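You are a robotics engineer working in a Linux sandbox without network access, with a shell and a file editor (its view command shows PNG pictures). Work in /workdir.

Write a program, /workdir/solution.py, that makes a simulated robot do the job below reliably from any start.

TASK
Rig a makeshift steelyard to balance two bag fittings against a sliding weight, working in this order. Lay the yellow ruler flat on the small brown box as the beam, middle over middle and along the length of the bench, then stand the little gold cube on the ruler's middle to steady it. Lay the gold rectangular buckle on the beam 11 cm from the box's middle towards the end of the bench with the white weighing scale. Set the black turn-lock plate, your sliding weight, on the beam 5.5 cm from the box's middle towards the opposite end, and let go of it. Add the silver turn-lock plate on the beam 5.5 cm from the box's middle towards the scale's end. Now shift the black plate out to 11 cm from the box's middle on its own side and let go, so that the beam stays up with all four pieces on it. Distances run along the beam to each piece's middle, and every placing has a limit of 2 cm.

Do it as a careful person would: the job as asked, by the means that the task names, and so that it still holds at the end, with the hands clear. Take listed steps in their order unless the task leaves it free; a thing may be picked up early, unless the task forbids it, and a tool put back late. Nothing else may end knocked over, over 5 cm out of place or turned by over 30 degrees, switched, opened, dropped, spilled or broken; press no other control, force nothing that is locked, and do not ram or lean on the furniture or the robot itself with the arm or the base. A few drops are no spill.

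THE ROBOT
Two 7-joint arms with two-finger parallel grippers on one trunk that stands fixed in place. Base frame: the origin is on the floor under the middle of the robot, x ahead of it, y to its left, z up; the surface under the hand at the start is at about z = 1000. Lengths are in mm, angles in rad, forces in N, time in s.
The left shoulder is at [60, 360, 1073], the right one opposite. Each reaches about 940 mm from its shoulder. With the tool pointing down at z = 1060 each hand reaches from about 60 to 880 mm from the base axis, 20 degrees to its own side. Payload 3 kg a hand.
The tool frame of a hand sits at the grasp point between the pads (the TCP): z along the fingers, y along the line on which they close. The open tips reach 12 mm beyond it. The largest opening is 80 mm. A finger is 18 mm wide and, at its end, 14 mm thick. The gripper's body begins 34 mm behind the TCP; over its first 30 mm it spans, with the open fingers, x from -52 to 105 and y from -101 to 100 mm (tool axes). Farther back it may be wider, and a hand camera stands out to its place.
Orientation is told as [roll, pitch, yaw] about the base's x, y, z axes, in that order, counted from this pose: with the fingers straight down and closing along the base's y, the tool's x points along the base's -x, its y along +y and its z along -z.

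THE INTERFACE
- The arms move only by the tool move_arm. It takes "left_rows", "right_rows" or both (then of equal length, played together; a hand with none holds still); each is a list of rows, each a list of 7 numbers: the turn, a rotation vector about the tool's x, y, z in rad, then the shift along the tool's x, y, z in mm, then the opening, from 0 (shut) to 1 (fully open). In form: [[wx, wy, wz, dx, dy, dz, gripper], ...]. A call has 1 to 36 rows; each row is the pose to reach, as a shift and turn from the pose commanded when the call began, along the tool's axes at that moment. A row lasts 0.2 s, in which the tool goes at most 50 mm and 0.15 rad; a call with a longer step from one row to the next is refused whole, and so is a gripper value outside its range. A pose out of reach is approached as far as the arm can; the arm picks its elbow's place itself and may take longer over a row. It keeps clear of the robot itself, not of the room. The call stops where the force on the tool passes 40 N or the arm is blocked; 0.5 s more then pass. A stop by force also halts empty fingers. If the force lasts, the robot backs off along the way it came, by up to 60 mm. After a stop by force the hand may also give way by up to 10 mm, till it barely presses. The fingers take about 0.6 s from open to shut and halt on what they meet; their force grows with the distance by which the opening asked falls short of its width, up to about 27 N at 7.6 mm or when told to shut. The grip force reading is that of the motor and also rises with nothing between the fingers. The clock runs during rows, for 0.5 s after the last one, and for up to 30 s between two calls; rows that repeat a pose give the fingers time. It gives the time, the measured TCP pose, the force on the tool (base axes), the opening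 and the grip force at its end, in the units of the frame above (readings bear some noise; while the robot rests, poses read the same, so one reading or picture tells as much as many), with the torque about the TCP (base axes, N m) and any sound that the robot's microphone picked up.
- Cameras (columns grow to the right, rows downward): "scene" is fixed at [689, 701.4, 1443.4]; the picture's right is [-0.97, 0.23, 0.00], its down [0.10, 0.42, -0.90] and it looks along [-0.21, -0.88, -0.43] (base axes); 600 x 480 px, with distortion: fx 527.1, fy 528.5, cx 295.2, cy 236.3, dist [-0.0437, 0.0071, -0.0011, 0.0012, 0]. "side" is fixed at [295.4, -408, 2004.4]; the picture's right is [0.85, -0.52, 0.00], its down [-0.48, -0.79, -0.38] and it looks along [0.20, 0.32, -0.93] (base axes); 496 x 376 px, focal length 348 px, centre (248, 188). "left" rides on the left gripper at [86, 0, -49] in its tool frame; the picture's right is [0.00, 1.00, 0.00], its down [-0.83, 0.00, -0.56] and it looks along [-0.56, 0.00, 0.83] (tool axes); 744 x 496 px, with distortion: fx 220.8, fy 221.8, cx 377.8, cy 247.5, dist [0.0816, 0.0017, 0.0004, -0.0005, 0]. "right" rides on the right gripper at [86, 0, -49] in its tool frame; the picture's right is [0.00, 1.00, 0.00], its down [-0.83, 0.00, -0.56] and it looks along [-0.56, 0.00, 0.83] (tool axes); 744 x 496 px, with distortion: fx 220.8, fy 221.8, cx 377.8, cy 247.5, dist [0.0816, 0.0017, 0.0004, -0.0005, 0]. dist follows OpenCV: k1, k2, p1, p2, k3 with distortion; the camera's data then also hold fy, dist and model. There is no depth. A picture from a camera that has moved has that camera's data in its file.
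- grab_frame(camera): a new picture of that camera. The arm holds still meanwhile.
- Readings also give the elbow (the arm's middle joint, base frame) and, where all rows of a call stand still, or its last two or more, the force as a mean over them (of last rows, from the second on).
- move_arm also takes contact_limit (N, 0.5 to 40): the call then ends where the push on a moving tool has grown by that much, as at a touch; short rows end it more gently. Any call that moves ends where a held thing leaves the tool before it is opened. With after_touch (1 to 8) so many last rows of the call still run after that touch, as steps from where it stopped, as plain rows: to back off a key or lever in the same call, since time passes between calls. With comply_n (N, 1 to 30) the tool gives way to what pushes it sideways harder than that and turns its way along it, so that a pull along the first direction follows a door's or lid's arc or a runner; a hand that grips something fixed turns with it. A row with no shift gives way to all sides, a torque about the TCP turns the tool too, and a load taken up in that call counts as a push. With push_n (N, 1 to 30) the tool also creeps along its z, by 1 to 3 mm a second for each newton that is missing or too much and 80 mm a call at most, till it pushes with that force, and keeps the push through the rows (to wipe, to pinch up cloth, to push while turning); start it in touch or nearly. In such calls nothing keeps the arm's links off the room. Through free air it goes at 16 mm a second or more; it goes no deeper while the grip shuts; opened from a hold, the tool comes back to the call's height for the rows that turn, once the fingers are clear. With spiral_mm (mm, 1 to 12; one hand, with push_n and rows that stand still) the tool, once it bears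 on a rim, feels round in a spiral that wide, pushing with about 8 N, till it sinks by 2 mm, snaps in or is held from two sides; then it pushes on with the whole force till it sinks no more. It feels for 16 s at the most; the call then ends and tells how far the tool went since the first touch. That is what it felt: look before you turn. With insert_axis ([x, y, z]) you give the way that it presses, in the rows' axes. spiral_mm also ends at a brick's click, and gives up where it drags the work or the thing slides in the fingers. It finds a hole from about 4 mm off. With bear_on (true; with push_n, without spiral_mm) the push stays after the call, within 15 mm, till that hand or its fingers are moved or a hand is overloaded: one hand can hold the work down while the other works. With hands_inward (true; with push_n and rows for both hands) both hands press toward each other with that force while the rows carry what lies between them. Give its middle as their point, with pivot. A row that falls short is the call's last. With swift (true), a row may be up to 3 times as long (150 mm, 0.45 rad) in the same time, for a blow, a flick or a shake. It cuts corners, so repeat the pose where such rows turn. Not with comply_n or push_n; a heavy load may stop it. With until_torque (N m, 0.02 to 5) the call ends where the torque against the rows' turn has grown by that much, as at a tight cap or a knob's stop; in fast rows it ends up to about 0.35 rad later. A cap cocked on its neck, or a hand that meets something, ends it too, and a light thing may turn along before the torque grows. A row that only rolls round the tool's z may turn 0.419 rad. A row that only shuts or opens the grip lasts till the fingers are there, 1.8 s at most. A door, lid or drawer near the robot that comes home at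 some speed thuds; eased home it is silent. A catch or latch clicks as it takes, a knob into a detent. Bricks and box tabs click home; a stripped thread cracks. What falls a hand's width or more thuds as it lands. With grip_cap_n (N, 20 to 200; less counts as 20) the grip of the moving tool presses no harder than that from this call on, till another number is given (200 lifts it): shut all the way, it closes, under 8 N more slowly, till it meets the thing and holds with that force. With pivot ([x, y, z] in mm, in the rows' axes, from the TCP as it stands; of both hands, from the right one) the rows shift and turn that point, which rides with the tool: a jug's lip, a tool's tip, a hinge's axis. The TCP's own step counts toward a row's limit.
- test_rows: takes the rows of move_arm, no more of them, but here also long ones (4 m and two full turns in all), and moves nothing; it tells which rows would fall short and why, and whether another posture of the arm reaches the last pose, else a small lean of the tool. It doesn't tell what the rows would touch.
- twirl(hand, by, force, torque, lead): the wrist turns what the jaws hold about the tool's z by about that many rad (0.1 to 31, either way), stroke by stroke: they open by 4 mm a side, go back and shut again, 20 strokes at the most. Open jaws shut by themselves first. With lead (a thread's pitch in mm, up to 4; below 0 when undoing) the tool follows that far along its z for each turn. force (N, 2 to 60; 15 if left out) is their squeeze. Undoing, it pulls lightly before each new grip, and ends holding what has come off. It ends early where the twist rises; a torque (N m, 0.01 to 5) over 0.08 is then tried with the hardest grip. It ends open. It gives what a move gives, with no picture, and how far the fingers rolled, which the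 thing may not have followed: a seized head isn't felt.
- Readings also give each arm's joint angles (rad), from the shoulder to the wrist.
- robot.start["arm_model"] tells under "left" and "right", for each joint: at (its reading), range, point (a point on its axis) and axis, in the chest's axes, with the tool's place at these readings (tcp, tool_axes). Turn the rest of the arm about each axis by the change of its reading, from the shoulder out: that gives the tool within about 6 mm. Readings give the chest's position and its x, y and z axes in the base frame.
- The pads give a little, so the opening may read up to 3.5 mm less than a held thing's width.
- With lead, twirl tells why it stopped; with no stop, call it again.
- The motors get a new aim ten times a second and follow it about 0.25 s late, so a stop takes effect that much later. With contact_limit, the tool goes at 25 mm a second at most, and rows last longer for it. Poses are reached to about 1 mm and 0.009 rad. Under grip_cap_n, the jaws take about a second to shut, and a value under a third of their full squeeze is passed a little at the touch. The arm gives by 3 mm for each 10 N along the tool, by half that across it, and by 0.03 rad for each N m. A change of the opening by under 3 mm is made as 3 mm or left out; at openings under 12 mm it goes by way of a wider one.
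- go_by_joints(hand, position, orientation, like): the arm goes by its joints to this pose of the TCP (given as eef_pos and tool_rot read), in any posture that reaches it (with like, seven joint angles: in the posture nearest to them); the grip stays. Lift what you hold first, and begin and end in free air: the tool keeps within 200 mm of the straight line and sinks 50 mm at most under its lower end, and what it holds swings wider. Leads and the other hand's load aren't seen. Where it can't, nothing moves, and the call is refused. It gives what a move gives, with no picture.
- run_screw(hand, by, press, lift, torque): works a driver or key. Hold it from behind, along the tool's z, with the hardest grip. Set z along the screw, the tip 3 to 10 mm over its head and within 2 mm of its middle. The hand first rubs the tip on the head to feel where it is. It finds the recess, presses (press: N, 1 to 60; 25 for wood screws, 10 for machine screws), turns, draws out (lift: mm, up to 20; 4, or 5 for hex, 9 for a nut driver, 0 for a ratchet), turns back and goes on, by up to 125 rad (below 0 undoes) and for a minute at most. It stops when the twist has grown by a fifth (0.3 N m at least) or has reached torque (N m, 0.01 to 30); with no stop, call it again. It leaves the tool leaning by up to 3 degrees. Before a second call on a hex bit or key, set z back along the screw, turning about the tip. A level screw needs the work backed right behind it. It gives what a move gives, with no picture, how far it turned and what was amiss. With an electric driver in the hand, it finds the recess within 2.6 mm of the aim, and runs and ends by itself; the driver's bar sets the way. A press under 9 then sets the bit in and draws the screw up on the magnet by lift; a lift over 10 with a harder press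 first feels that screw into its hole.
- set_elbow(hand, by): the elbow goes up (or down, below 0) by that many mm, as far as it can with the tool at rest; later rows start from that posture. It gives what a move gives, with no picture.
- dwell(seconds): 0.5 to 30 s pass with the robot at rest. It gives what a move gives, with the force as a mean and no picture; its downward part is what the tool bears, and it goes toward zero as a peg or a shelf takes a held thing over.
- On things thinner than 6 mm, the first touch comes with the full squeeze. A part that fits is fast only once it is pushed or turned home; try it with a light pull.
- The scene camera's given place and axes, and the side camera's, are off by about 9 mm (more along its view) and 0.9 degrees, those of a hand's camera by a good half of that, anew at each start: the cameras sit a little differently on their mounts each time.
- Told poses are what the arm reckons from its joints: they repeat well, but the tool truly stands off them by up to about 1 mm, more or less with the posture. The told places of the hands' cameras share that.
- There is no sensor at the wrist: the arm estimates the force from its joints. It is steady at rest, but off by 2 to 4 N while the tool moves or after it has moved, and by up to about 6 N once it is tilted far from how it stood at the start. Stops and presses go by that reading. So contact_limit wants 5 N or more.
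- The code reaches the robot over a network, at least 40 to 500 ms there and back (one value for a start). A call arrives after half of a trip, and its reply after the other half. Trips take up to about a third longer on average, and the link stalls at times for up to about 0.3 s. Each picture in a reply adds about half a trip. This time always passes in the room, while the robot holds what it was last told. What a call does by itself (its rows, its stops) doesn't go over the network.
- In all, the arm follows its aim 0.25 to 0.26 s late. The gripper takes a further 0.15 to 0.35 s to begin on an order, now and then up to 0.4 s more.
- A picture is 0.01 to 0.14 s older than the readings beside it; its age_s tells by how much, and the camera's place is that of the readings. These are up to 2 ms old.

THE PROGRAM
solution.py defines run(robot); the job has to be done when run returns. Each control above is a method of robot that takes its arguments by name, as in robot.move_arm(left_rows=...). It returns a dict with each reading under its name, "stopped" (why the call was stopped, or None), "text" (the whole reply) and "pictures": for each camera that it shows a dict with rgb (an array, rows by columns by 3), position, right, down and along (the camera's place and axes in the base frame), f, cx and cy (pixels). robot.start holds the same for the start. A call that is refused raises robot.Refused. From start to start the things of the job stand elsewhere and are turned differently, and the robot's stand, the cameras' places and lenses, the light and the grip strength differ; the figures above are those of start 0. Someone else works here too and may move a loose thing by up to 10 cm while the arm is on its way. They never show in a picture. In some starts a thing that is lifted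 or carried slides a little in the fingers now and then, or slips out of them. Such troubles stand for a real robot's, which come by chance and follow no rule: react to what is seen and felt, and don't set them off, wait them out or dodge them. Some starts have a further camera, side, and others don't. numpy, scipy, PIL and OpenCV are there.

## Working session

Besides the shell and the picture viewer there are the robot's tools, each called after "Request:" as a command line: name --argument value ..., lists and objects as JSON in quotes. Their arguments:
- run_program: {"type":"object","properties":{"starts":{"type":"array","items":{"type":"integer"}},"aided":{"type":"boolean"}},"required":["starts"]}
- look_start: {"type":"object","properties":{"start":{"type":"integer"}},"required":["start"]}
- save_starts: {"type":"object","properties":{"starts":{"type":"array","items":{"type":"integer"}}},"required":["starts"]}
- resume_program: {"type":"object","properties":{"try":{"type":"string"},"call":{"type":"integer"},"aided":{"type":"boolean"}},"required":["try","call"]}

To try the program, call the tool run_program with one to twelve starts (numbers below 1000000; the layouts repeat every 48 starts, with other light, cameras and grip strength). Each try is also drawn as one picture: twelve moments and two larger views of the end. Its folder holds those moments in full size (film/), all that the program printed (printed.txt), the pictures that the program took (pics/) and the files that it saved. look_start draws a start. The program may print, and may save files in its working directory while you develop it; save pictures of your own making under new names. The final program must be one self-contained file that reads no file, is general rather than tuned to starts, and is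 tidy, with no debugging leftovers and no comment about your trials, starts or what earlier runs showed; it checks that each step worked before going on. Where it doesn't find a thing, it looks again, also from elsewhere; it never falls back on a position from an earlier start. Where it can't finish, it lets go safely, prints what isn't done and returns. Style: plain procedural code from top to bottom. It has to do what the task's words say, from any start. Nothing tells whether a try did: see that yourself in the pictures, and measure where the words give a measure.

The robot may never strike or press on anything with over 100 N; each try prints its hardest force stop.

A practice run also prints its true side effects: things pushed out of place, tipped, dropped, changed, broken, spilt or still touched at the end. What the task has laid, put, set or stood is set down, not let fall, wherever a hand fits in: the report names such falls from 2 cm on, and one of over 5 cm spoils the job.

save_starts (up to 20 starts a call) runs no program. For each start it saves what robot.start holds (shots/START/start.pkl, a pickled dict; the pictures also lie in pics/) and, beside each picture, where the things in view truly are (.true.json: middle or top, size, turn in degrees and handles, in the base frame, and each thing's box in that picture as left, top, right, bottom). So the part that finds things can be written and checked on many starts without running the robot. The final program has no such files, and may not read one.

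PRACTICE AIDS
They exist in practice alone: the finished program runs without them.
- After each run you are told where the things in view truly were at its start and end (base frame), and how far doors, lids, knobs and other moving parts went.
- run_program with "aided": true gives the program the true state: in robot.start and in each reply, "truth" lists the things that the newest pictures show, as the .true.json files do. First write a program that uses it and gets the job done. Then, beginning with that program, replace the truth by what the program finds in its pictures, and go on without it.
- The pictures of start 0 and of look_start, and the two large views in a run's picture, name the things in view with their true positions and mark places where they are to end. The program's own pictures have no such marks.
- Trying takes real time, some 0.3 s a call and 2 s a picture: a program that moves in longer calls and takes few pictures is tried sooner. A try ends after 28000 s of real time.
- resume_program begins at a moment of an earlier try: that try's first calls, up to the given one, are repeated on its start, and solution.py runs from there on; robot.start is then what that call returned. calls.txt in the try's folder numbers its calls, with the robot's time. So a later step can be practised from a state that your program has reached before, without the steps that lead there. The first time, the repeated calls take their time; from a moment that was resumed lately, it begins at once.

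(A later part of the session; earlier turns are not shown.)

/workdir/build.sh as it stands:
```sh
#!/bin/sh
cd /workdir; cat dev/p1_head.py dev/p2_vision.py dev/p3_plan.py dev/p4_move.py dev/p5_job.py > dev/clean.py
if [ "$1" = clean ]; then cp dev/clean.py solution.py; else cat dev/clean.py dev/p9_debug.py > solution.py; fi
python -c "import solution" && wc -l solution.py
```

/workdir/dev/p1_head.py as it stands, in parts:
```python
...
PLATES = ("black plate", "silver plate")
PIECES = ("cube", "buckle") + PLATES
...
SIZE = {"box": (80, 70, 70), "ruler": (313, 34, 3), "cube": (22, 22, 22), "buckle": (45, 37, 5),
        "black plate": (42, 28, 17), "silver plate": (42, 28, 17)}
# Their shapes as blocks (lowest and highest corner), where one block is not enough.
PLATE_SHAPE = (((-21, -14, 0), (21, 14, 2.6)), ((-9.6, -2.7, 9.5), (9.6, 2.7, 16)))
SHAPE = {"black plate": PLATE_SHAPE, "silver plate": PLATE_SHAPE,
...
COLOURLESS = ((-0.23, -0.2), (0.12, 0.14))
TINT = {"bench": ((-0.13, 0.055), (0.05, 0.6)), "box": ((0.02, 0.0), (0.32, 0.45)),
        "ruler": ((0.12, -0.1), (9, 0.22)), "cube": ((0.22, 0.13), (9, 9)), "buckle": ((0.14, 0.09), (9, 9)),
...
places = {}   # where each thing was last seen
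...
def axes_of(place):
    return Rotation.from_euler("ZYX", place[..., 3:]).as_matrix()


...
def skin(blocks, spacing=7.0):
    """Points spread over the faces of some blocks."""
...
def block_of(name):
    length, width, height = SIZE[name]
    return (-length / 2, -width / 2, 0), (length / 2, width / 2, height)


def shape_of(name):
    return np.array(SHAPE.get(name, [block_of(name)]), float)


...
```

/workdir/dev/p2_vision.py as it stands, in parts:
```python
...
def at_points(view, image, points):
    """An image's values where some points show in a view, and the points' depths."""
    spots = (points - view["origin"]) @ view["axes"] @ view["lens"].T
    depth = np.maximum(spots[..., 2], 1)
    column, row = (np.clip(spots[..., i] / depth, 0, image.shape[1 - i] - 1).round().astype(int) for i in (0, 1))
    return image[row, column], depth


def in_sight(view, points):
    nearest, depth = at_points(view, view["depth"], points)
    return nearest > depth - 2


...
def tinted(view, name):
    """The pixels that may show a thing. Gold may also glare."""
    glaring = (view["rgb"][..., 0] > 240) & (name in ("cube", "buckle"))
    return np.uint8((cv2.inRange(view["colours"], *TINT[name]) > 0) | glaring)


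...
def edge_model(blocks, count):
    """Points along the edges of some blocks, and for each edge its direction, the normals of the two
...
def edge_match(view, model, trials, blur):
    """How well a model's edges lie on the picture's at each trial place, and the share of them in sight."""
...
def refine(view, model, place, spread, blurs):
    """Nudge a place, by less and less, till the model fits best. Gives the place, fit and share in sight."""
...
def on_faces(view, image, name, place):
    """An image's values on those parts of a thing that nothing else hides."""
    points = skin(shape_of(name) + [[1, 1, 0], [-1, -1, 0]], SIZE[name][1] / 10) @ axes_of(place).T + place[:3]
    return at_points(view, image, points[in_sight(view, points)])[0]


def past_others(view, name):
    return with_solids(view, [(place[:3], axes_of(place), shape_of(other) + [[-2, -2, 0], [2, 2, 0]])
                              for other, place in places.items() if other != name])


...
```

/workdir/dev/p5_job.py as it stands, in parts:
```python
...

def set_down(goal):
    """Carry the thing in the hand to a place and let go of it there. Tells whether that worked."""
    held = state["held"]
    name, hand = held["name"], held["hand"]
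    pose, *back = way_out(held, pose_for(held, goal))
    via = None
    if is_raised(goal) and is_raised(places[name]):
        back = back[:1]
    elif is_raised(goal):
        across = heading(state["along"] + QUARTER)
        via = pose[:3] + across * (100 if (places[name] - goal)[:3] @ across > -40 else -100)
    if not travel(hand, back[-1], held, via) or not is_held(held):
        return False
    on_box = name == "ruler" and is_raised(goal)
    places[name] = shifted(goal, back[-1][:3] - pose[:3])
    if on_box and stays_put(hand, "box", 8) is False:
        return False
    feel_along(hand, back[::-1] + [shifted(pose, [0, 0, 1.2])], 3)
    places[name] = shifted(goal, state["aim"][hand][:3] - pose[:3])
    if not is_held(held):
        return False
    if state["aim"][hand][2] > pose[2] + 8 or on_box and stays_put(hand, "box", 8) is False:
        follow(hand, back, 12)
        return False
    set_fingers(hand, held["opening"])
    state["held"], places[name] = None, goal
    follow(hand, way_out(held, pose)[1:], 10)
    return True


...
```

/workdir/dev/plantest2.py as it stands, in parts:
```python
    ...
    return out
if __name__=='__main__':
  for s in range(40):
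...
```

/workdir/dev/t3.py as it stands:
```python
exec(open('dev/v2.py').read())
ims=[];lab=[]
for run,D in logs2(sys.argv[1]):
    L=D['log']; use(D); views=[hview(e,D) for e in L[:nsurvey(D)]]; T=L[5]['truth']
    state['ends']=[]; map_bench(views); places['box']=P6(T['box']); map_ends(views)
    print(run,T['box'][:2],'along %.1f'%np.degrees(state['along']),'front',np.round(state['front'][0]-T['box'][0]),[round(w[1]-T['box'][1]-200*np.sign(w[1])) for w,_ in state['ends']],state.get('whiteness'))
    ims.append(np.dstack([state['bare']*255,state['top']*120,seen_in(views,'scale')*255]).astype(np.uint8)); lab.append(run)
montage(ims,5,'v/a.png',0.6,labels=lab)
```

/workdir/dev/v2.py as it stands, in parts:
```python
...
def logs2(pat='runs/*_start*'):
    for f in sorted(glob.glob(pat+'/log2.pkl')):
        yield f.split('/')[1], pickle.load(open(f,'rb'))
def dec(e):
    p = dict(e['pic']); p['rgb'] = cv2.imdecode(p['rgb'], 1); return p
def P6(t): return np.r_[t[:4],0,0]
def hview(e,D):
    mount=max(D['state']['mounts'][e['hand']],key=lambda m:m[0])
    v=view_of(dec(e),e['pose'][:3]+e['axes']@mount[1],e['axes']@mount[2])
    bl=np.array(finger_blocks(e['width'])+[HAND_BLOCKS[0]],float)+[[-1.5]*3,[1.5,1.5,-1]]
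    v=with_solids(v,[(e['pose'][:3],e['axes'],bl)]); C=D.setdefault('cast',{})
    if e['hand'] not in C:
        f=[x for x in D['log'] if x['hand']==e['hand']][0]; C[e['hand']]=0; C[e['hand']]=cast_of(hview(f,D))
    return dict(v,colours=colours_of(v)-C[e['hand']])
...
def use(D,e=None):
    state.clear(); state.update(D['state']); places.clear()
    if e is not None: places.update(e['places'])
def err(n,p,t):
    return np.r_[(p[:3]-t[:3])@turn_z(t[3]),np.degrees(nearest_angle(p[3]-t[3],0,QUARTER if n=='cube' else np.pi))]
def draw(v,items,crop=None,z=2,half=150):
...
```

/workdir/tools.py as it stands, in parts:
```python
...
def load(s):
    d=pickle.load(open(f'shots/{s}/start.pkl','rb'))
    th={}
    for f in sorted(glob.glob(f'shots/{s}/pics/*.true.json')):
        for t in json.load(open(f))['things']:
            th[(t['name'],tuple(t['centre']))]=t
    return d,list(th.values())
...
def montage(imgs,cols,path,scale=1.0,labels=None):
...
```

View /workdir/v/a.png

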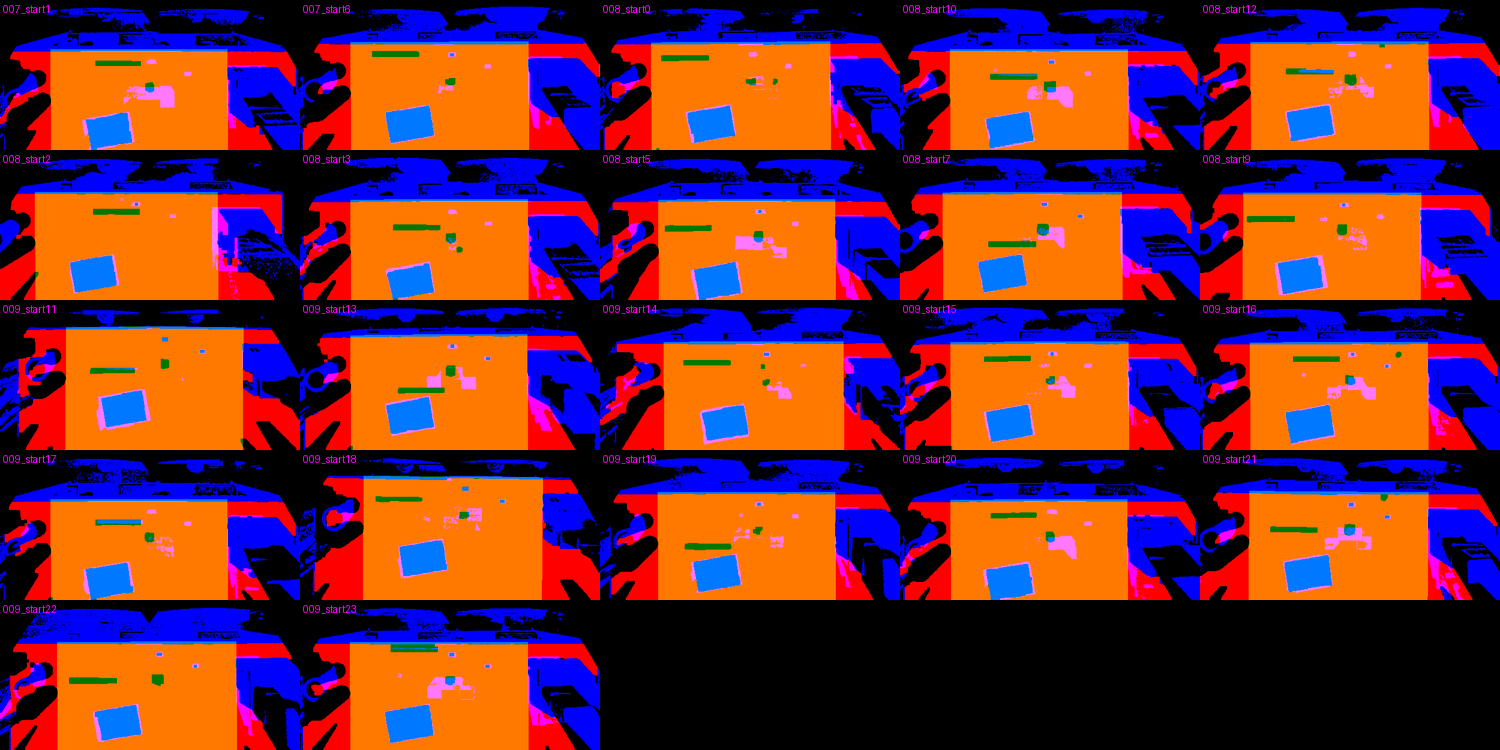

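```bash
cd /workdir; sed -i 's/"bench": ((-0.13, 0.055)/"bench": ((-0.13, 0.07)/' dev/p1_head.py; python dev/t3.py 'runs/00[789]_start*' | awk '{print $1,$(NF-9),$(NF-7),$(NF-5),$(NF-4)}' | tr '\n' ';'; cat > dev/t4.py <<'EOF'
exec(open('dev/v2.py').read())
R={n:[] for n in SIZE}
for run,D in logs2(sys.argv[1]):
    for i,e in enumerate(D['log']):
        if 'set_down' in e['tag']: continue
        use(D); T=e['truth']; places.update({n:P6(T[n]) for n in T}); v=hview(e,D)
        for n in T:
            if T[n][4]>2 or np.linalg.norm(T[n][:3]-v['origin'])>330: continue
            if in_sight(v,T[n][None,:3]+[0,0,SIZE[n][2]]).sum()==0: continue
            w=past_others(v,n)
            q,fit,seen=refine(w,edge_model(shape_of(n),16),places[n],[3,3,0,.02,0,0],(3,2,1.3,.8))
            if seen<0.55: continue
            t=on_faces(w,tinted(w,n),n,q); c=on_faces(w,w['colours'],n,q)
            if len(t): R[n].append((t.mean(),fit,*np.median(c,0),run,i))
pickle.dump(R,open('v/R.pkl','wb'))
for n,r in R.items():
    a=np.array([x[:4] for x in r],float); print(n,len(a),'tint',np.percentile(a[:,0],[0,1,5,50]).round(2).tolist(),'fit',np.percentile(a[:,1],[1,5,25,50]).round(2).tolist(),'yel',np.percentile(a[:,2],[1,50,99]).round(2).tolist(),'red',np.percentile(a[:,3],[1,50,99]).round(2).tolist())
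    print('   ',[(x[4][4:],x[5],round(float(x[0]),2),round(float(x[1]),2)) for x in sorted(r,key=lambda x:x[0])[:5]])
EOF
time python dev/t4.py 'runs/00[789]_start*'
```

```text
007_start1 along front [516, -664];007_start6 along front [520, -664];008_start0 along front [528, -660];008_start10 along front [520, -668];008_start12 along front [520, -664];008_start2 along front [532, -668];008_start3 along front [520, -664];008_start5 along front [518, -662];008_start7 along front [530, -666];008_start9 along front [522, -666];009_start11 along front [516, -664];009_start13 along front [516, -664];009_start14 along front [524, -676];009_start15 along front [516, -664];009_start16 along front [516, -668];009_start17 along front [516, -664];009_start18 along front [515, -679];009_start19 along front [518, -666];009_start20 along front [516, -664];009_start21 along front [516, -675];009_start22 along front [522, -670];009_start23 along front [520, -668];box 248 tint [0.78, 0.88, 0.94, 0.99] fit [0.37, 0.41, 0.48, 0.52] yel [0.04, 0.08, 0.12] red [0.05, 0.17, 0.21]
    [('start23', 5, 0.78, 0.54), ('start2', 18, 0.85, 0.61), ('start2', 6, 0.88, 0.55), ('start23', 10, 0.89, 0.58), ('start19', 24, 0.92, 0.52)]
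ruler 305 tint [0.33, 0.79, 0.87, 1.0] fit [0.39, 0.44, 0.51, 0.57] yel [0.22, 0.42, 0.6] red [-0.03, 0.05, 0.09]
    [('start12', 4, 0.33, 0.84), ('start17', 5, 0.71, 0.76), ('start3', 11, 0.78, 0.71), ('start10', 6, 0.79, 0.66), ('start12', 6, 0.83, 0.72)]
cube 333 tint [0.0, 0.31, 0.56, 0.98] fit [0.35, 0.43, 0.54, 0.6] yel [0.05, 0.62, 1.23] red [0.04, 0.25, 0.62]
    [('start15', 5, 0.0, 0.38), ('start7', 8, 0.19, 0.48), ('start19', 5, 0.28, 0.53), ('start19', 27, 0.29, 0.45), ('start9', 17, 0.35, 0.6)]
buckle 297 tint [0.37, 0.58, 0.76, 0.96] fit [0.24, 0.31, 0.43, 0.5] yel [0.18, 0.45, 0.73] red [0.1, 0.16, 0.27]
    [('start13', 7, 0.37, 0.63), ('start13', 32, 0.55, 0.66), ('start13', 5, 0.56, 0.67), ('start21', 63, 0.58, 0.23), ('start21', 42, 0.63, 0.26)]
black plate 257 tint [0.5, 0.54, 0.68, 0.87] fit [0.31, 0.36, 0.48, 0.54] yel [-0.08, -0.03, 0.03] red [-0.03, 0.03, 0.09]
    [('start3', 25, 0.5, 0.29), ('start19', 65, 0.53, 0.46), ('start19', 56, 0.53, 0.48), ('start19', 53, 0.55, 0.48), ('start19', 68, 0.55, 0.52)]
silver plate 269 tint [0.07, 0.41, 0.64, 0.95] fit [0.12, 0.22, 0.37, 0.46] yel [-0.02, 0.0, 0.16] red [-0.02, 0.01, 0.08]
    [('start10', 36, 0.07, 0.11), ('start5', 26, 0.17, 0.16), ('start12', 27, 0.36, 0.3), ('start21', 51, 0.43, 0.18), ('start21', 54, 0.46, 0.19)]
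real	1m35.815s
user	1m37.858s
sys	0m4.460s
```

```bash
cd /workdir; python - <<'EOF'
exec(open('/workdir/dev/v2.py').read())
R=pickle.load(open('v/R.pkl','rb')); ims=[];lab=[]; cache={}
def getD(run):
    if run not in cache: cache.clear(); cache[run]=pickle.load(open(f'runs/{run}/log2.pkl','rb'))
    return cache[run]
for n in ('silver plate','buckle','black plate'):
    k=0
    for t,fit,_,_,run,i in sorted(R[n],key=lambda x:(x[4],x[5])):
        if fit>0.38: continue
        D=getD(run); e=D['log'][i]
        p=P6(e['truth'][n])
        if 'pick_up' in e['tag'] and np.linalg.norm(e['pose'][:2]-p[:2])>45: continue
        if 'survey' in e['tag']: continue
        if 'pick_up' in e['tag'] and e['pose'][2]-p[2]<35: continue
        use(D,e); v=hview(e,D)
        ims.append(draw(v,[],p+[0,0,5,0,0,0],2,100)); lab.append('%s #%d %.2f %s'%(run[9:],i,fit,e['tag'][-1]))
print(len(ims)); montage(ims[:40],8,'v/a.png',labels=lab)
EOF
```

```text
9
```

View /workdir/v/a.png

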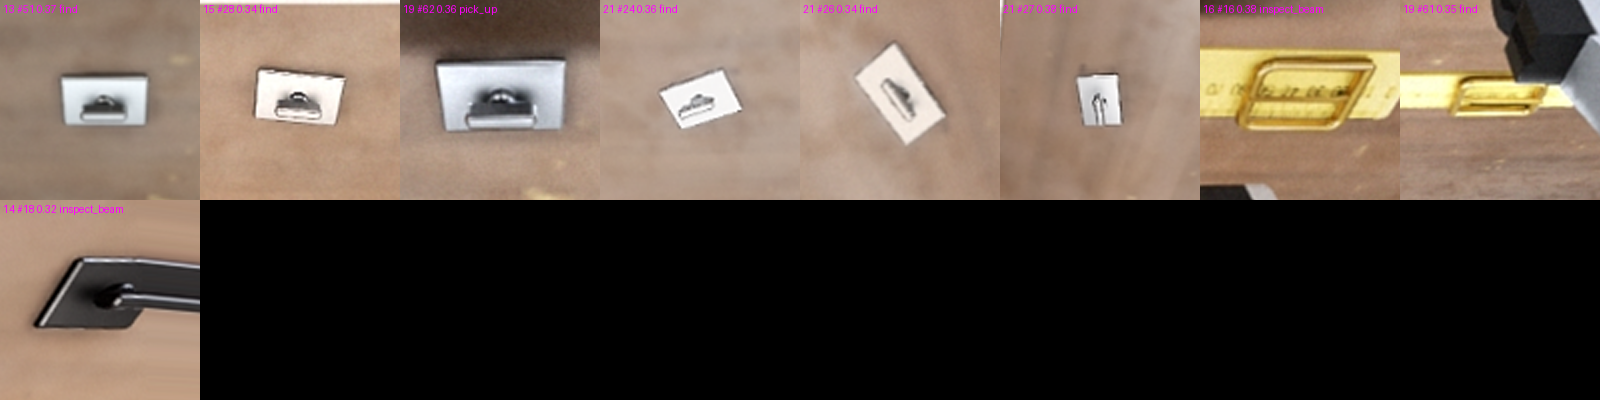

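```bash
cd /workdir; python - <<'EOF'
exec(open('/workdir/dev/v2.py').read())
ims=[];lab=[]
for run,i in (('009_start13',51),('009_start15',28),('009_start19',62),('009_start21',24),('009_start21',26)):
    D=pickle.load(open(f'runs/{run}/log2.pkl','rb')); e=D['log'][i]; n='silver plate'; use(D,e); v=hview(e,D); p=P6(e['truth'][n])
    q,fit,seen=refine(v,edge_model(shape_of(n),16),p,[3,3,0,.05,0,0],(3,2,1.3,.8,.8,.8))
    ims.append(draw(v,[(n,q,(255,0,0))],p+[0,0,5,0,0,0],5,160)); lab.append('%.2f'%fit)
    print(run,i,[round(float(edge_match(v,edge_model(shape_of(n)[k:k+1],16),q[None],.8)[0][0]),2) for k in (0,1)], err(n,q,p), [round(float(edge_match(v,edge_model(shape_of(n),16),q[None],b)[0][0]),2) for b in (.8,1,1.3,2)])
montage(ims,5,'v/a.png',labels=lab)
EOF
```

```text
009_start13 51 [0.4, 0.27] [-1.5  3.7  0.   0.7] [0.37, 0.35, 0.39, 0.46]
009_start15 28 [0.4, 0.26] [3.  2.6 0.  0.3] [0.37, 0.24, 0.27, 0.37]
009_start19 62 [0.39, 0.27] [ 0.9  4.1  0.  -2.2] [0.36, 0.27, 0.29, 0.41]
009_start21 24 [0.41, 0.27] [ 1.4 -0.2  0.  -1.6] [0.38, 0.27, 0.31, 0.39]
009_start21 26 [0.36, 0.29] [ 1.4  1.5  0.  -1.3] [0.35, 0.32, 0.37, 0.4]
```

View /workdir/v/a.png

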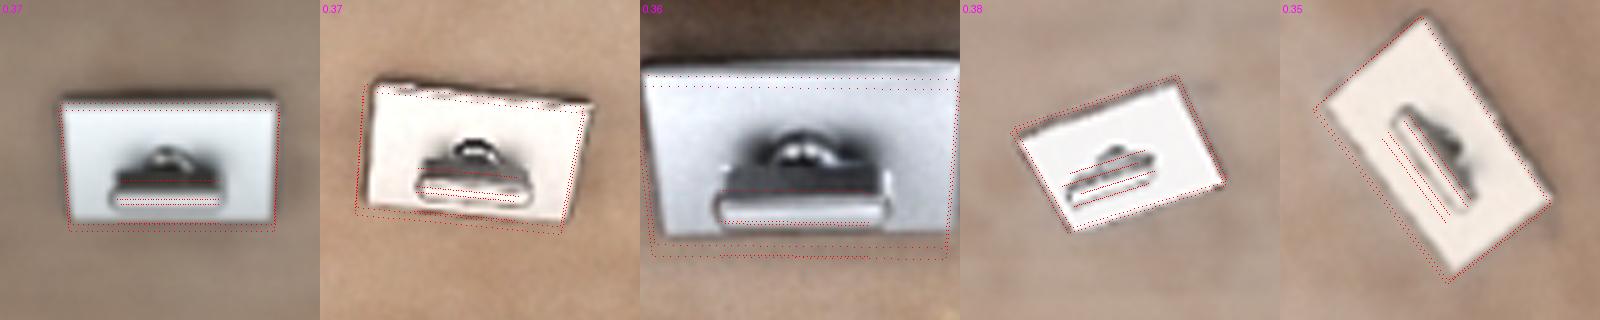

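```bash
cd /workdir; cat > dev/t5.py <<'EOF'
exec(open('dev/v2.py').read())
def crop(v,p,n):
    P=skin([block_of(n)],30)@axes_of(p).T*1.5+p[:3]; q=(P-v['origin'])@v['axes']@v['lens'].T; q=q[:,:2]/q[:,2:]
    x0,y0=np.maximum(q.min(0)-20,0).astype(int); x1,y1=np.minimum(q.max(0)+20,[744,496]).astype(int)
    L=v['lens'].copy(); L[0,2]-=x0; L[1,2]-=y0
    return dict(rgb=v['rgb'][y0:y1,x0:x1].copy(),depth=v['depth'][y0:y1,x0:x1].copy(),colours=v['colours'][y0:y1,x0:x1].copy(),lens=L,origin=v['origin'],axes=v['axes'],edges={})
R={n:[] for n in PIECES}
for run,D in logs2(sys.argv[1]):
    for i,e in enumerate(D['log']):
        if 'set_down' in e['tag']: continue
        use(D); T=e['truth']; places.update({n:P6(T[n]) for n in T}); v=hview(e,D)
        for n in PIECES:
            if n not in T or T[n][4]>2 or np.linalg.norm(T[n][:3]-v['origin'])>300: continue
            p=places[n]
            if 'pick_up' in e['tag'] and (np.linalg.norm(e['pose'][:2]-p[:2])>45 or e['pose'][2]-p[2]<35): continue
            if in_sight(v,T[n][None,:3]+[0,0,SIZE[n][2]]).sum()==0: continue
            w=past_others(v,n)
            if edge_match(w,edge_model(shape_of(n),16),p[None],2)[1][0]<0.8: continue
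            R[n].append((crop(w,p,n),p,run,i,e['tag']))
pickle.dump(R,open('v/crops.pkl','wb')); print({n:len(r) for n,r in R.items()})
EOF
python dev/t5.py 'runs/00[789]_start*'; cat > dev/t6.py <<'EOF'
exec(open('dev/v2.py').read())
R=pickle.load(open('v/crops.pkl','rb'))
def test(n,shape,step=1):
    m=edge_model(np.array(shape,float),16); F=[];E=[]
    for v,p,*_ in R[n][::step]:
        q,fit,seen=refine(v,m,p,[3,3,0,.05,0,0],(2,1.3,.8,.8,.8)); F.append(fit); E.append(err(n,q,p))
    E=np.array(E); return np.array(F),E
def show(n,F,E): return '%s fit %s err %s'%(n[:3],np.percentile(F,[2,10,50]).round(2).tolist(),np.sqrt((E[:,[0,1,3]]**2).mean(0)).round(1).tolist())
def plate(l,w,z0,z1,kl,kw,k0,k1): return (((-l,-w,z0),(l,w,z1)),((-kl,-kw,k0),(kl,kw,k1)))
if __name__=='__main__':
  for a in ((21,14,0,2.6,9.6,2.7,9.5,16),(21,14,2,2.6,9.6,2.7,9.5,16),(20.5,13.5,2,2.6,9.6,2.7,9.5,16),(20.5,13.5,1,2,9.6,2.7,9.5,16),(20.5,13.5,0,2,9.6,2.7,9.5,16),(20.5,13.5,2,2.6,9.6,2.7,14,16),(20.5,13.5,2,2.6,9.6,2.2,15,16.5),(20,13,2,2.6,9.6,2.2,15,16.5)):
    print(a,*[show(n,*test(n,plate(*a),2)) for n in PLATES],flush=True)
EOF
time python dev/t6.py
```

```text
{'cube': 219, 'buckle': 168, 'black plate': 141, 'silver plate': 118}
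(21, 14, 0, 2.6, 9.6, 2.7, 9.5, 16) bla fit [0.51, 0.53, 0.59] err [1.7, 1.3, 1.2] sil fit [0.43, 0.45, 0.54] err [1.3, 1.6, 1.6]
(21, 14, 2, 2.6, 9.6, 2.7, 9.5, 16) bla fit [0.51, 0.55, 0.61] err [1.6, 1.1, 0.9] sil fit [0.43, 0.46, 0.55] err [1.2, 1.4, 1.2]
(20.5, 13.5, 2, 2.6, 9.6, 2.7, 9.5, 16) bla fit [0.43, 0.46, 0.53] err [1.7, 1.3, 1.5] sil fit [0.51, 0.55, 0.59] err [1.2, 1.0, 1.0]
(20.5, 13.5, 1, 2, 9.6, 2.7, 9.5, 16) bla fit [0.45, 0.48, 0.56] err [2.0, 1.1, 1.2] sil fit [0.51, 0.53, 0.57] err [1.5, 1.2, 1.1]
(20.5, 13.5, 0, 2, 9.6, 2.7, 9.5, 16) bla fit [0.48, 0.53, 0.59] err [2.2, 1.3, 1.1] sil fit [0.48, 0.51, 0.58] err [1.6, 1.4, 0.9]
(20.5, 13.5, 2, 2.6, 9.6, 2.7, 14, 16) bla fit [0.37, 0.42, 0.53] err [1.6, 1.7, 1.4] sil fit [0.51, 0.55, 0.6] err [1.2, 1.2, 1.1]
(20.5, 13.5, 2, 2.6, 9.6, 2.2, 15, 16.5) bla fit [0.42, 0.46, 0.58] err [1.6, 1.5, 1.4] sil fit [0.55, 0.57, 0.62] err [1.2, 1.1, 0.9]
(20, 13, 2, 2.6, 9.6, 2.2, 15, 16.5) bla fit [0.39, 0.41, 0.49] err [1.3, 1.4, 2.4] sil fit [0.51, 0.52, 0.6] err [1.2, 1.0, 1.0]
real	0m7.404s
user	0m6.701s
sys	0m0.885s
```

```bash
cd /workdir; cat > dev/t7.py <<'EOF'
__name__='x'; exec(open('dev/t6.py').read())
def search(names,make,a,steps,rounds=2):
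    def score(a):
        s=0
        for n in names:
            F,E=test(n,make(*a),1 if n in PLATES else 2); s+=np.sort(F)[:len(F)//3].mean()+F.mean()-0.03*np.sqrt((E[:,:2]**2).mean())
        return s/len(names)
    best=score(a); a=list(a)
    for r in range(rounds):
        for i,st in enumerate(steps):
            for sg in (1,-1):
                moved=False
                while True:
                    b=list(a); b[i]=round(b[i]+sg*st,2); s=score(b)
                    if s>best+0.001: a,best,moved=b,s,True
                    else: break
                if moved: break
    print(a,round(best,3),*[show(n,*test(n,make(*a))) for n in names],flush=True)
search(PLATES,lambda l,w,z,t,kl,kw,k,h:plate(l,w,z-max(t,.1),z,kl,kw,k-max(h,.1),k),(20.8,13.8,2.6,.6,9.6,2.2,16.5,1.5),(.2,.2,.3,.5,1,.3,.5,1.5))
print(show('cube',*test('cube',[block_of('cube')])), show('buckle',*test('buckle',shape_of('buckle'))))
search(['cube'],lambda w,z0,z1:[((-w,-w,z0),(w,w,z1))],(11,0,22),(.2,.5,.4))
EOF
time python dev/t7.py
```

```text
[20.6, 13.2, 3.2, 2.1, 2.6, 2.2, 16.5, 1.5] 1.292 bla fit [0.58, 0.65, 0.7] err [1.4, 1.3, 1.0] sil fit [0.55, 0.61, 0.68] err [1.1, 1.3, 0.9]
cub fit [0.43, 0.51, 0.62] err [0.8, 0.9, 1.2] buc fit [0.41, 0.45, 0.51] err [1.5, 2.1, 1.3]
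[10.8, 0.5, 22] 1.15 cub fit [0.43, 0.54, 0.64] err [0.8, 0.8, 1.1]
real	1m15.775s
user	1m15.171s
sys	0m0.788s
```

```bash
cd /workdir; sed -i '/^print(show/,$d; $d' dev/t7.py; sed -i '/^search(PLATES/d' dev/t7.py; cat >> dev/t7.py <<'EOF'
search(PLATES,lambda l,w,z,t,kw,k,h:plate(l,w,z-max(t,.1),z,9.6,kw,k-max(h,.1),k),(20.6,13.4,3,1.5,2.2,16.5,1.5),(.2,.2,.3,.5,.3,.5,1.5))
EOF
time python dev/t7.py
```

```text
[20.4, 13.2, 3.3, 3.0, 1.9, 16.5, 0.0] 1.235 bla fit [0.56, 0.62, 0.71] err [1.5, 1.2, 0.8] sil fit [0.55, 0.57, 0.63] err [1.2, 1.5, 0.9]
real	0m56.948s
user	0m56.830s
sys	0m0.288s
```

```bash
cd /workdir; python - <<'EOF'
def sub(f,a,b):
    s=open(f).read(); assert s.count(a)==1,(f,a,s.count(a)); open(f,'w').write(s.replace(a,b))
sub('dev/p1_head.py','PLATE_SHAPE = (((-21, -14, 0), (21, 14, 2.6)), ((-9.6, -2.7, 9.5), (9.6, 2.7, 16)))','PLATE_SHAPE = (((-20.4, -13.2, 0.3), (20.4, 13.2, 3.3)), ((-9.6, -1.9, 16), (9.6, 1.9, 16.5)))')
EOF
./build.sh; cat runs/006_start6/calls.txt | cut -c1-140 | tail -8
```

```text
1084 solution.py
14 26.5 s move_arm
15 28.1 s move_arm
16 28.2 s grab_frame
17 30.2 s move_arm
18 30.3 s grab_frame
19 32.2 s move_arm
20 33.2 s move_arm
21 33.3 s grab_frame
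```

Request:
resume_program --try "006_start6" --call 20 --aided true

```text
start 6: the program ran to its end; ended at 292 s after 117 calls; force stops 0; side effects: rule tipped; picture: runs/010_start6/film.png
truly, at the start (base frame, mm): ruler middle [508.0, -364.0, 1001.0], turned -90.0 degrees; small brown box middle [670.0, 0.0, 1035.0], turned -90.0 degrees; letter die middle [728.0, -313.0, 1011.0], turned -41.0 degrees; buckle middle [513.0, 162.0, 1002.0], turned 63.0 degrees; turn-lock plate middle [590.0, 250.0, 1008.0], turned -90.0 degrees; turn-lock plate middle [510.0, 10.0, 1008.0], turned -90.0 degrees; counting scale tare key middle [553.0, 538.0, 1050.0], slid to -0.0 (shut 0.0, open 2.0); sample key middle [553.0, 566.0, 1050.0], slid to -0.0 (shut 0.0, open 2.0)
truly, at the end (base frame, mm): ruler middle [671.0, -2.0, 1071.0], turned -90.0 degrees; small brown box middle [670.0, 0.0, 1035.0], turned -90.0 degrees; letter die middle [672.0, 0.0, 1084.0], turned 0.0 degrees; buckle middle [670.0, 111.0, 1075.0], turned 89.0 degrees; turn-lock plate middle [674.0, -111.0, 1081.0], turned -90.0 degrees; turn-lock plate middle [671.0, 56.0, 1081.0], turned -90.0 degrees; counting scale pan middle [708.0, 670.0, 1099.0], slid to 0.5 (shut -2.0, open 12.0)
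truly, parts that move: counting scale tare key slides from 0 (shut) to 2 (open) mm: -0 at the start, -0 to -0 on the way, -0 at the end; sample key slides from 0 (shut) to 2 (open) mm: -0 at the start, -0 to -0 on the way, -0 at the end; counting scale pan slides from -2 (shut) to 12 (open) mm: 0.5 at the start, 0.5 to 0.5 on the way, 0.5 at the end
Done: the beam is up with all four pieces in their places.
```

```bash
cd /workdir; python - <<'EOF'
exec(open('/workdir/dev/v2.py').read())
ims=[];lab=[]
for run in ('010_start6','007_start6'):
    D=pickle.load(open(f'runs/{run}/log2.pkl','rb'))
    k=[i for i,e in enumerate(D['log']) if 'pick_up' in e['tag']][0]; j=[i for i,e in enumerate(D['log']) if 'inspect_beam' in e['tag']][0]
    for i in (k,j): ims.append(dec(D['log'][i])['rgb']); lab.append(run+' #%d'%i)
montage(ims,2,'v/a.png',labels=lab)
EOF
```

```text
(no output)
```

View /workdir/v/a.png

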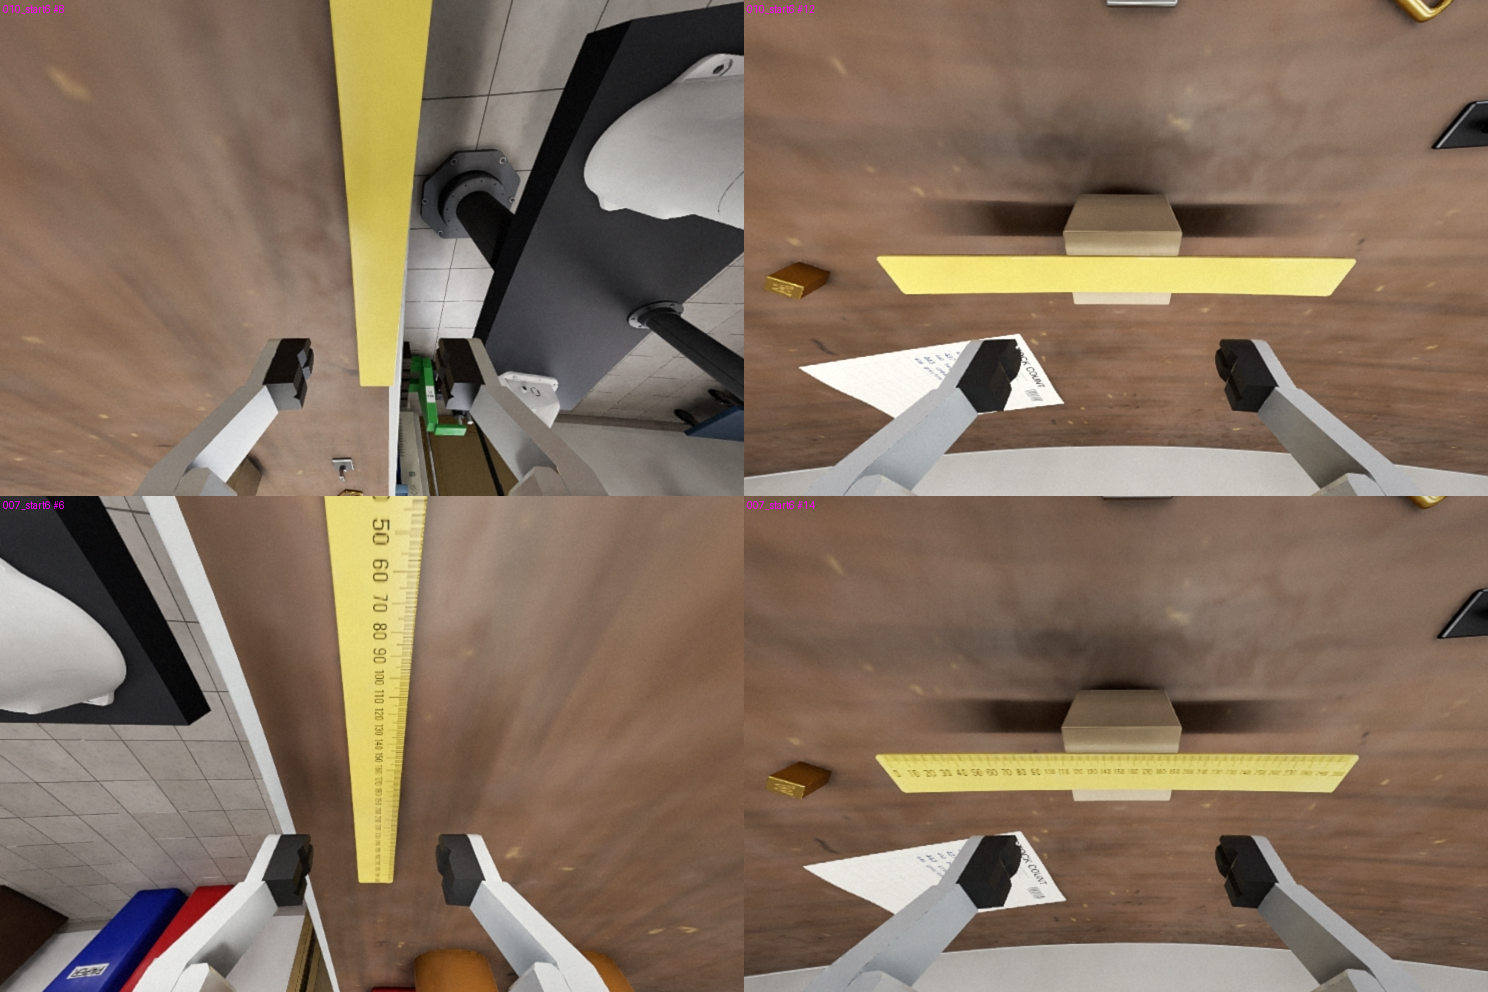

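```bash
cd /workdir; cat >> dev/v2.py <<'EOF'
def getD(run): return pickle.load(open(f'runs/{run}/log2.pkl','rb'))
EOF
cat > dev/t8.py <<'EOF'
exec(open('dev/v2.py').read())
def markedness(view,name,place,normal):
    size=np.array(SIZE[name],float); normal=np.array(normal,float)
    half=(size/2-3)*(normal==0)
    ticks=[np.arange(-h,h+0.1,0.5) for h in half]
    grid=np.stack(np.meshgrid(*ticks,indexing='ij'),-1).squeeze()
    pts=(grid+normal*size/2+[0,0,size[2]/2])@axes_of(place).T+place[:3]
    eye=view['origin']-pts.mean((0,1)); c=eye@(axes_of(place)@normal)/np.linalg.norm(eye)
    if c<0.4 or in_sight(view,pts).mean()<0.98: return None
    g=np.log(at_points(view,cv2.GaussianBlur(view['rgb'].sum(2),(0,0),0.7),pts)[0]+24)
    d=cv2.GaussianBlur(g,(0,0),4)-cv2.GaussianBlur(g,(0,0),1)
    return d.std(),np.percentile(d,95),c,np.linalg.norm(eye),g
if __name__=='__main__':
  R=pickle.load(open('v/crops.pkl','rb')); top=[];side=[];plain=[]
  for v,p,run,i,tag in R['cube']:
    q,fit,seen=refine(v,edge_model(shape_of('cube'),16),p,[3,3,0,.05,0,0],(2,1.3,.8,.8,.8))
    for nrm in ((0,0,1),(1,0,0),(-1,0,0),(0,1,0),(0,-1,0)):
        r=markedness(v,'cube',q,nrm)
        if r and r[3]<200: (top if nrm[2] else side).append(r[:4])
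  for nm,a in (('top',top),('side',side)):
    a=np.array(a); print(nm,len(a),'std',np.percentile(a[:,0],[0,2,10,50,90,98,100]).round(3).tolist(),'p95',np.percentile(a[:,1],[0,2,10,50,90,98,100]).round(3).tolist())
  D=getD('009_start13'); ims=[];lab=[]
  for i,e in enumerate(D['log']):
    T=e['truth']
    if T.get('cube',[0]*5)[4]<45: continue
    use(D); v=hview(e,D); q,fit,seen=refine(v,edge_model(shape_of('cube'),16),P6(T['cube']),[3,3,0,.05,0,0],(2,1.3,.8,.8,.8))
    if fit<0.3 or np.linalg.norm(q[:3]-v['origin'])>260: continue
    rs=[markedness(v,'cube',q,nrm) for nrm in ((0,0,1),(1,0,0),(-1,0,0),(0,1,0),(0,-1,0))]
    ims.append(draw(v,[],q+[0,0,11,0,0,0],2,80)); lab.append('#%d '%i+' '.join('%d'%(1000*r[0]) if r else '-' for r in rs))
  montage(ims,9,'v/a.png',labels=lab)
  for run in ('010_start6','007_start6','009_start11','009_start19','008_start9'):
    D=getD(run); o=[]
    for i,e in enumerate(D['log']):
        T=e['truth']
        if 'ruler' not in T or not {'find','inspect_beam'}&set(e['tag']) or T['cube'][2]>1030: continue
        use(D); v=hview(e,D); q,fit,seen=refine(v,edge_model(shape_of('ruler'),16),P6(T['ruler']),[3,3,0,.02,0,0],(2,1.3,.8,.8,.8))
        r=markedness(v,'ruler',q,(0,0,1))
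        if r and r[3]<260: o.append('%d/%d'%(1000*r[0],r[3]))
    print(run,o)
EOF
python dev/t8.py
```

```text
top 187 std [0.012, 0.024, 0.032, 0.048, 0.118, 0.237, 0.263] p95 [0.018, 0.052, 0.073, 0.115, 0.263, 0.572, 0.641]
side 181 std [0.009, 0.011, 0.014, 0.017, 0.024, 0.034, 0.039] p95 [0.018, 0.021, 0.027, 0.036, 0.05, 0.068, 0.087]
010_start6 ['2/166']
007_start6 ['18/219', '23/165']
009_start11 []
009_start19 ['18/224', '15/172', '16/166', '15/172']
008_start9 ['16/258', '18/213', '18/258', '14/213', '17/258', '15/213', '21/160']
```

View /workdir/v/a.png

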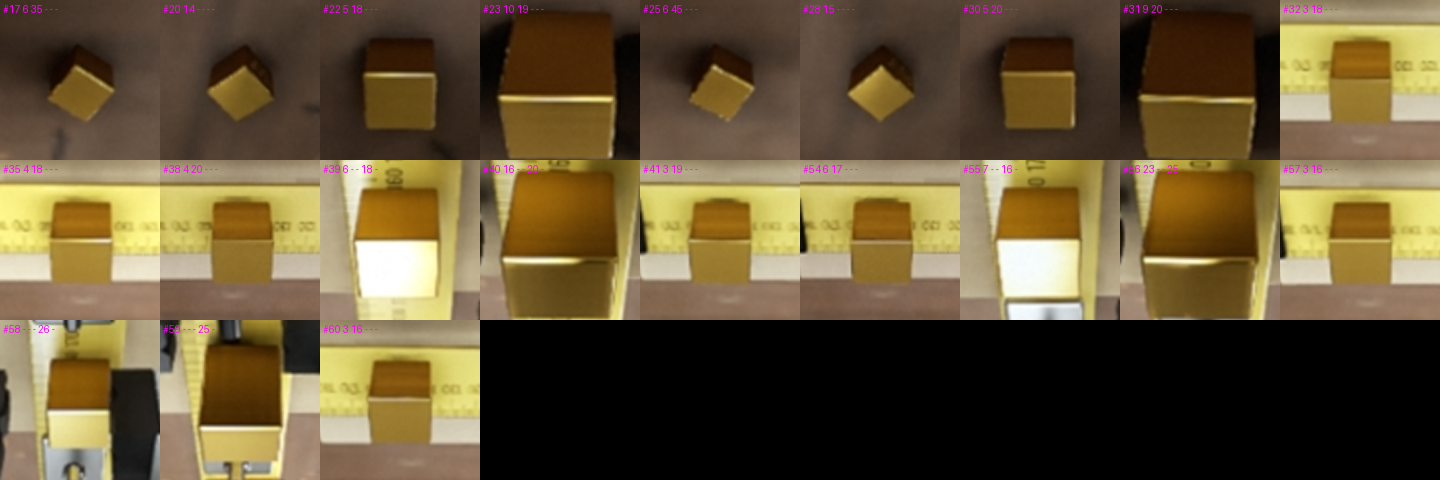

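```bash
cd /workdir; cat > dev/t9.py <<'EOF'
__name__='x'; exec(open('dev/t8.py').read())
R=pickle.load(open('v/crops.pkl','rb')); S={'top':[],'side':[],'plaintop':[],'tipside':[]}
NR=((0,0,1),(1,0,0),(-1,0,0),(0,1,0),(0,-1,0))
for v,p,run,i,tag in R['cube']:
    q,fit,seen=refine(v,edge_model(shape_of('cube'),16),p,[3,3,0,.05,0,0],(2,1.3,.8,.8,.8))
    for nrm in NR:
        r=markedness(v,'cube',q,nrm)
        if r and 110<r[3]<240 and fit>0.4: S['top' if nrm[2] else 'side'].append(r[4])
D=getD('009_start13')
for i,e in enumerate(D['log']):
    T=e['truth']
    if T.get('cube',[0]*5)[4]<45: continue
    use(D); v=hview(e,D); q,fit,seen=refine(v,edge_model(shape_of('cube'),16),P6(T['cube']),[3,3,0,.05,0,0],(2,1.3,.8,.8,.8))
    for nrm in NR:
        r=markedness(v,'cube',q,nrm)
        if r and 110<r[3]<260 and fit>0.3: S['plaintop' if nrm[2] else 'tipside'].append(r[4])
def quad(g,deg=2):
    u,w=np.meshgrid(*[np.linspace(-1,1,n) for n in g.shape],indexing='ij'); A=np.stack([u**i*w**j for i in range(deg+1) for j in range(deg+1-i)],-1).reshape(g.size,-1)
    return (g.ravel()-A@np.linalg.lstsq(A,g.ravel(),rcond=None)[0]).reshape(g.shape)
G=lambda g,s:cv2.GaussianBlur(g,(0,0),s)
def sep(g): return g-g.mean(0,keepdims=True)-g.mean(1,keepdims=True)+g.mean()
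M={'dog':lambda g:(G(g,1)-G(g,4)).std(),'dogcrop':lambda g:(G(g,1)-G(g,3))[4:-4,4:-4].std(),'quad':lambda g:quad(G(g,1)).std(),'quadcrop':lambda g:quad(G(g,1)[2:-2,2:-2]).std(),
 'sep':lambda g:sep(G(g,1)).std(),'sepcrop':lambda g:sep(G(g,1)[2:-2,2:-2]).std(),'sepdog':lambda g:sep(G(g,1.5)-G(g,4))[2:-2,2:-2].std(),'sepdogmad':lambda g:np.abs(sep(G(g,1.5)-G(g,4))[2:-2,2:-2]).mean()}
for k,f in M.items():
    print(k.ljust(9),*['%s %s'%(n,(1000*np.percentile([f(g) for g in a],[0,2,10,50] if n=='top' else [50,90,100])).round().astype(int).tolist()) for n,a in S.items() if n!='tipside'],[round(1000*f(g)) for g in S['tipside']])
print({n:len(a) for n,a in S.items()})
EOF
python dev/t9.py
```

```text
dog       top [12, 24, 32, 48] side [17, 24, 39] plaintop [6, 11, 15] [35, 19, 45, 21, 19, 19, 21, 19, 19, 17, 17, 16, 27, 25, 17]
dogcrop   top [11, 23, 32, 48] side [7, 12, 27] plaintop [3, 4, 4] [12, 9, 17, 11, 10, 10, 10, 5, 9, 9, 6, 9, 8, 11, 8]
quad      top [15, 29, 37, 56] side [14, 24, 51] plaintop [6, 12, 16] [30, 18, 51, 20, 20, 19, 19, 19, 19, 16, 17, 18, 27, 30, 18]
quadcrop  top [16, 30, 40, 60] side [13, 23, 48] plaintop [4, 10, 13] [20, 16, 31, 18, 21, 20, 19, 16, 19, 16, 15, 18, 23, 18, 18]
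sep       top [10, 24, 33, 50] side [7, 14, 48] plaintop [5, 11, 21] [15, 10, 32, 12, 6, 4, 5, 7, 7, 7, 7, 4, 9, 15, 6]
sepcrop   top [11, 26, 35, 54] side [6, 14, 43] plaintop [4, 10, 19] [11, 10, 17, 11, 5, 4, 4, 6, 5, 6, 5, 4, 7, 10, 4]
sepdog    top [7, 17, 23, 35] side [3, 7, 20] plaintop [2, 4, 5] [5, 6, 10, 6, 3, 2, 2, 2, 3, 3, 3, 3, 3, 4, 3]
sepdogmad top [6, 14, 18, 28] side [3, 6, 16] plaintop [1, 3, 4] [4, 5, 8, 5, 2, 2, 2, 2, 2, 3, 2, 2, 2, 3, 2]
{'top': 187, 'side': 182, 'plaintop': 17, 'tipside': 15}
```

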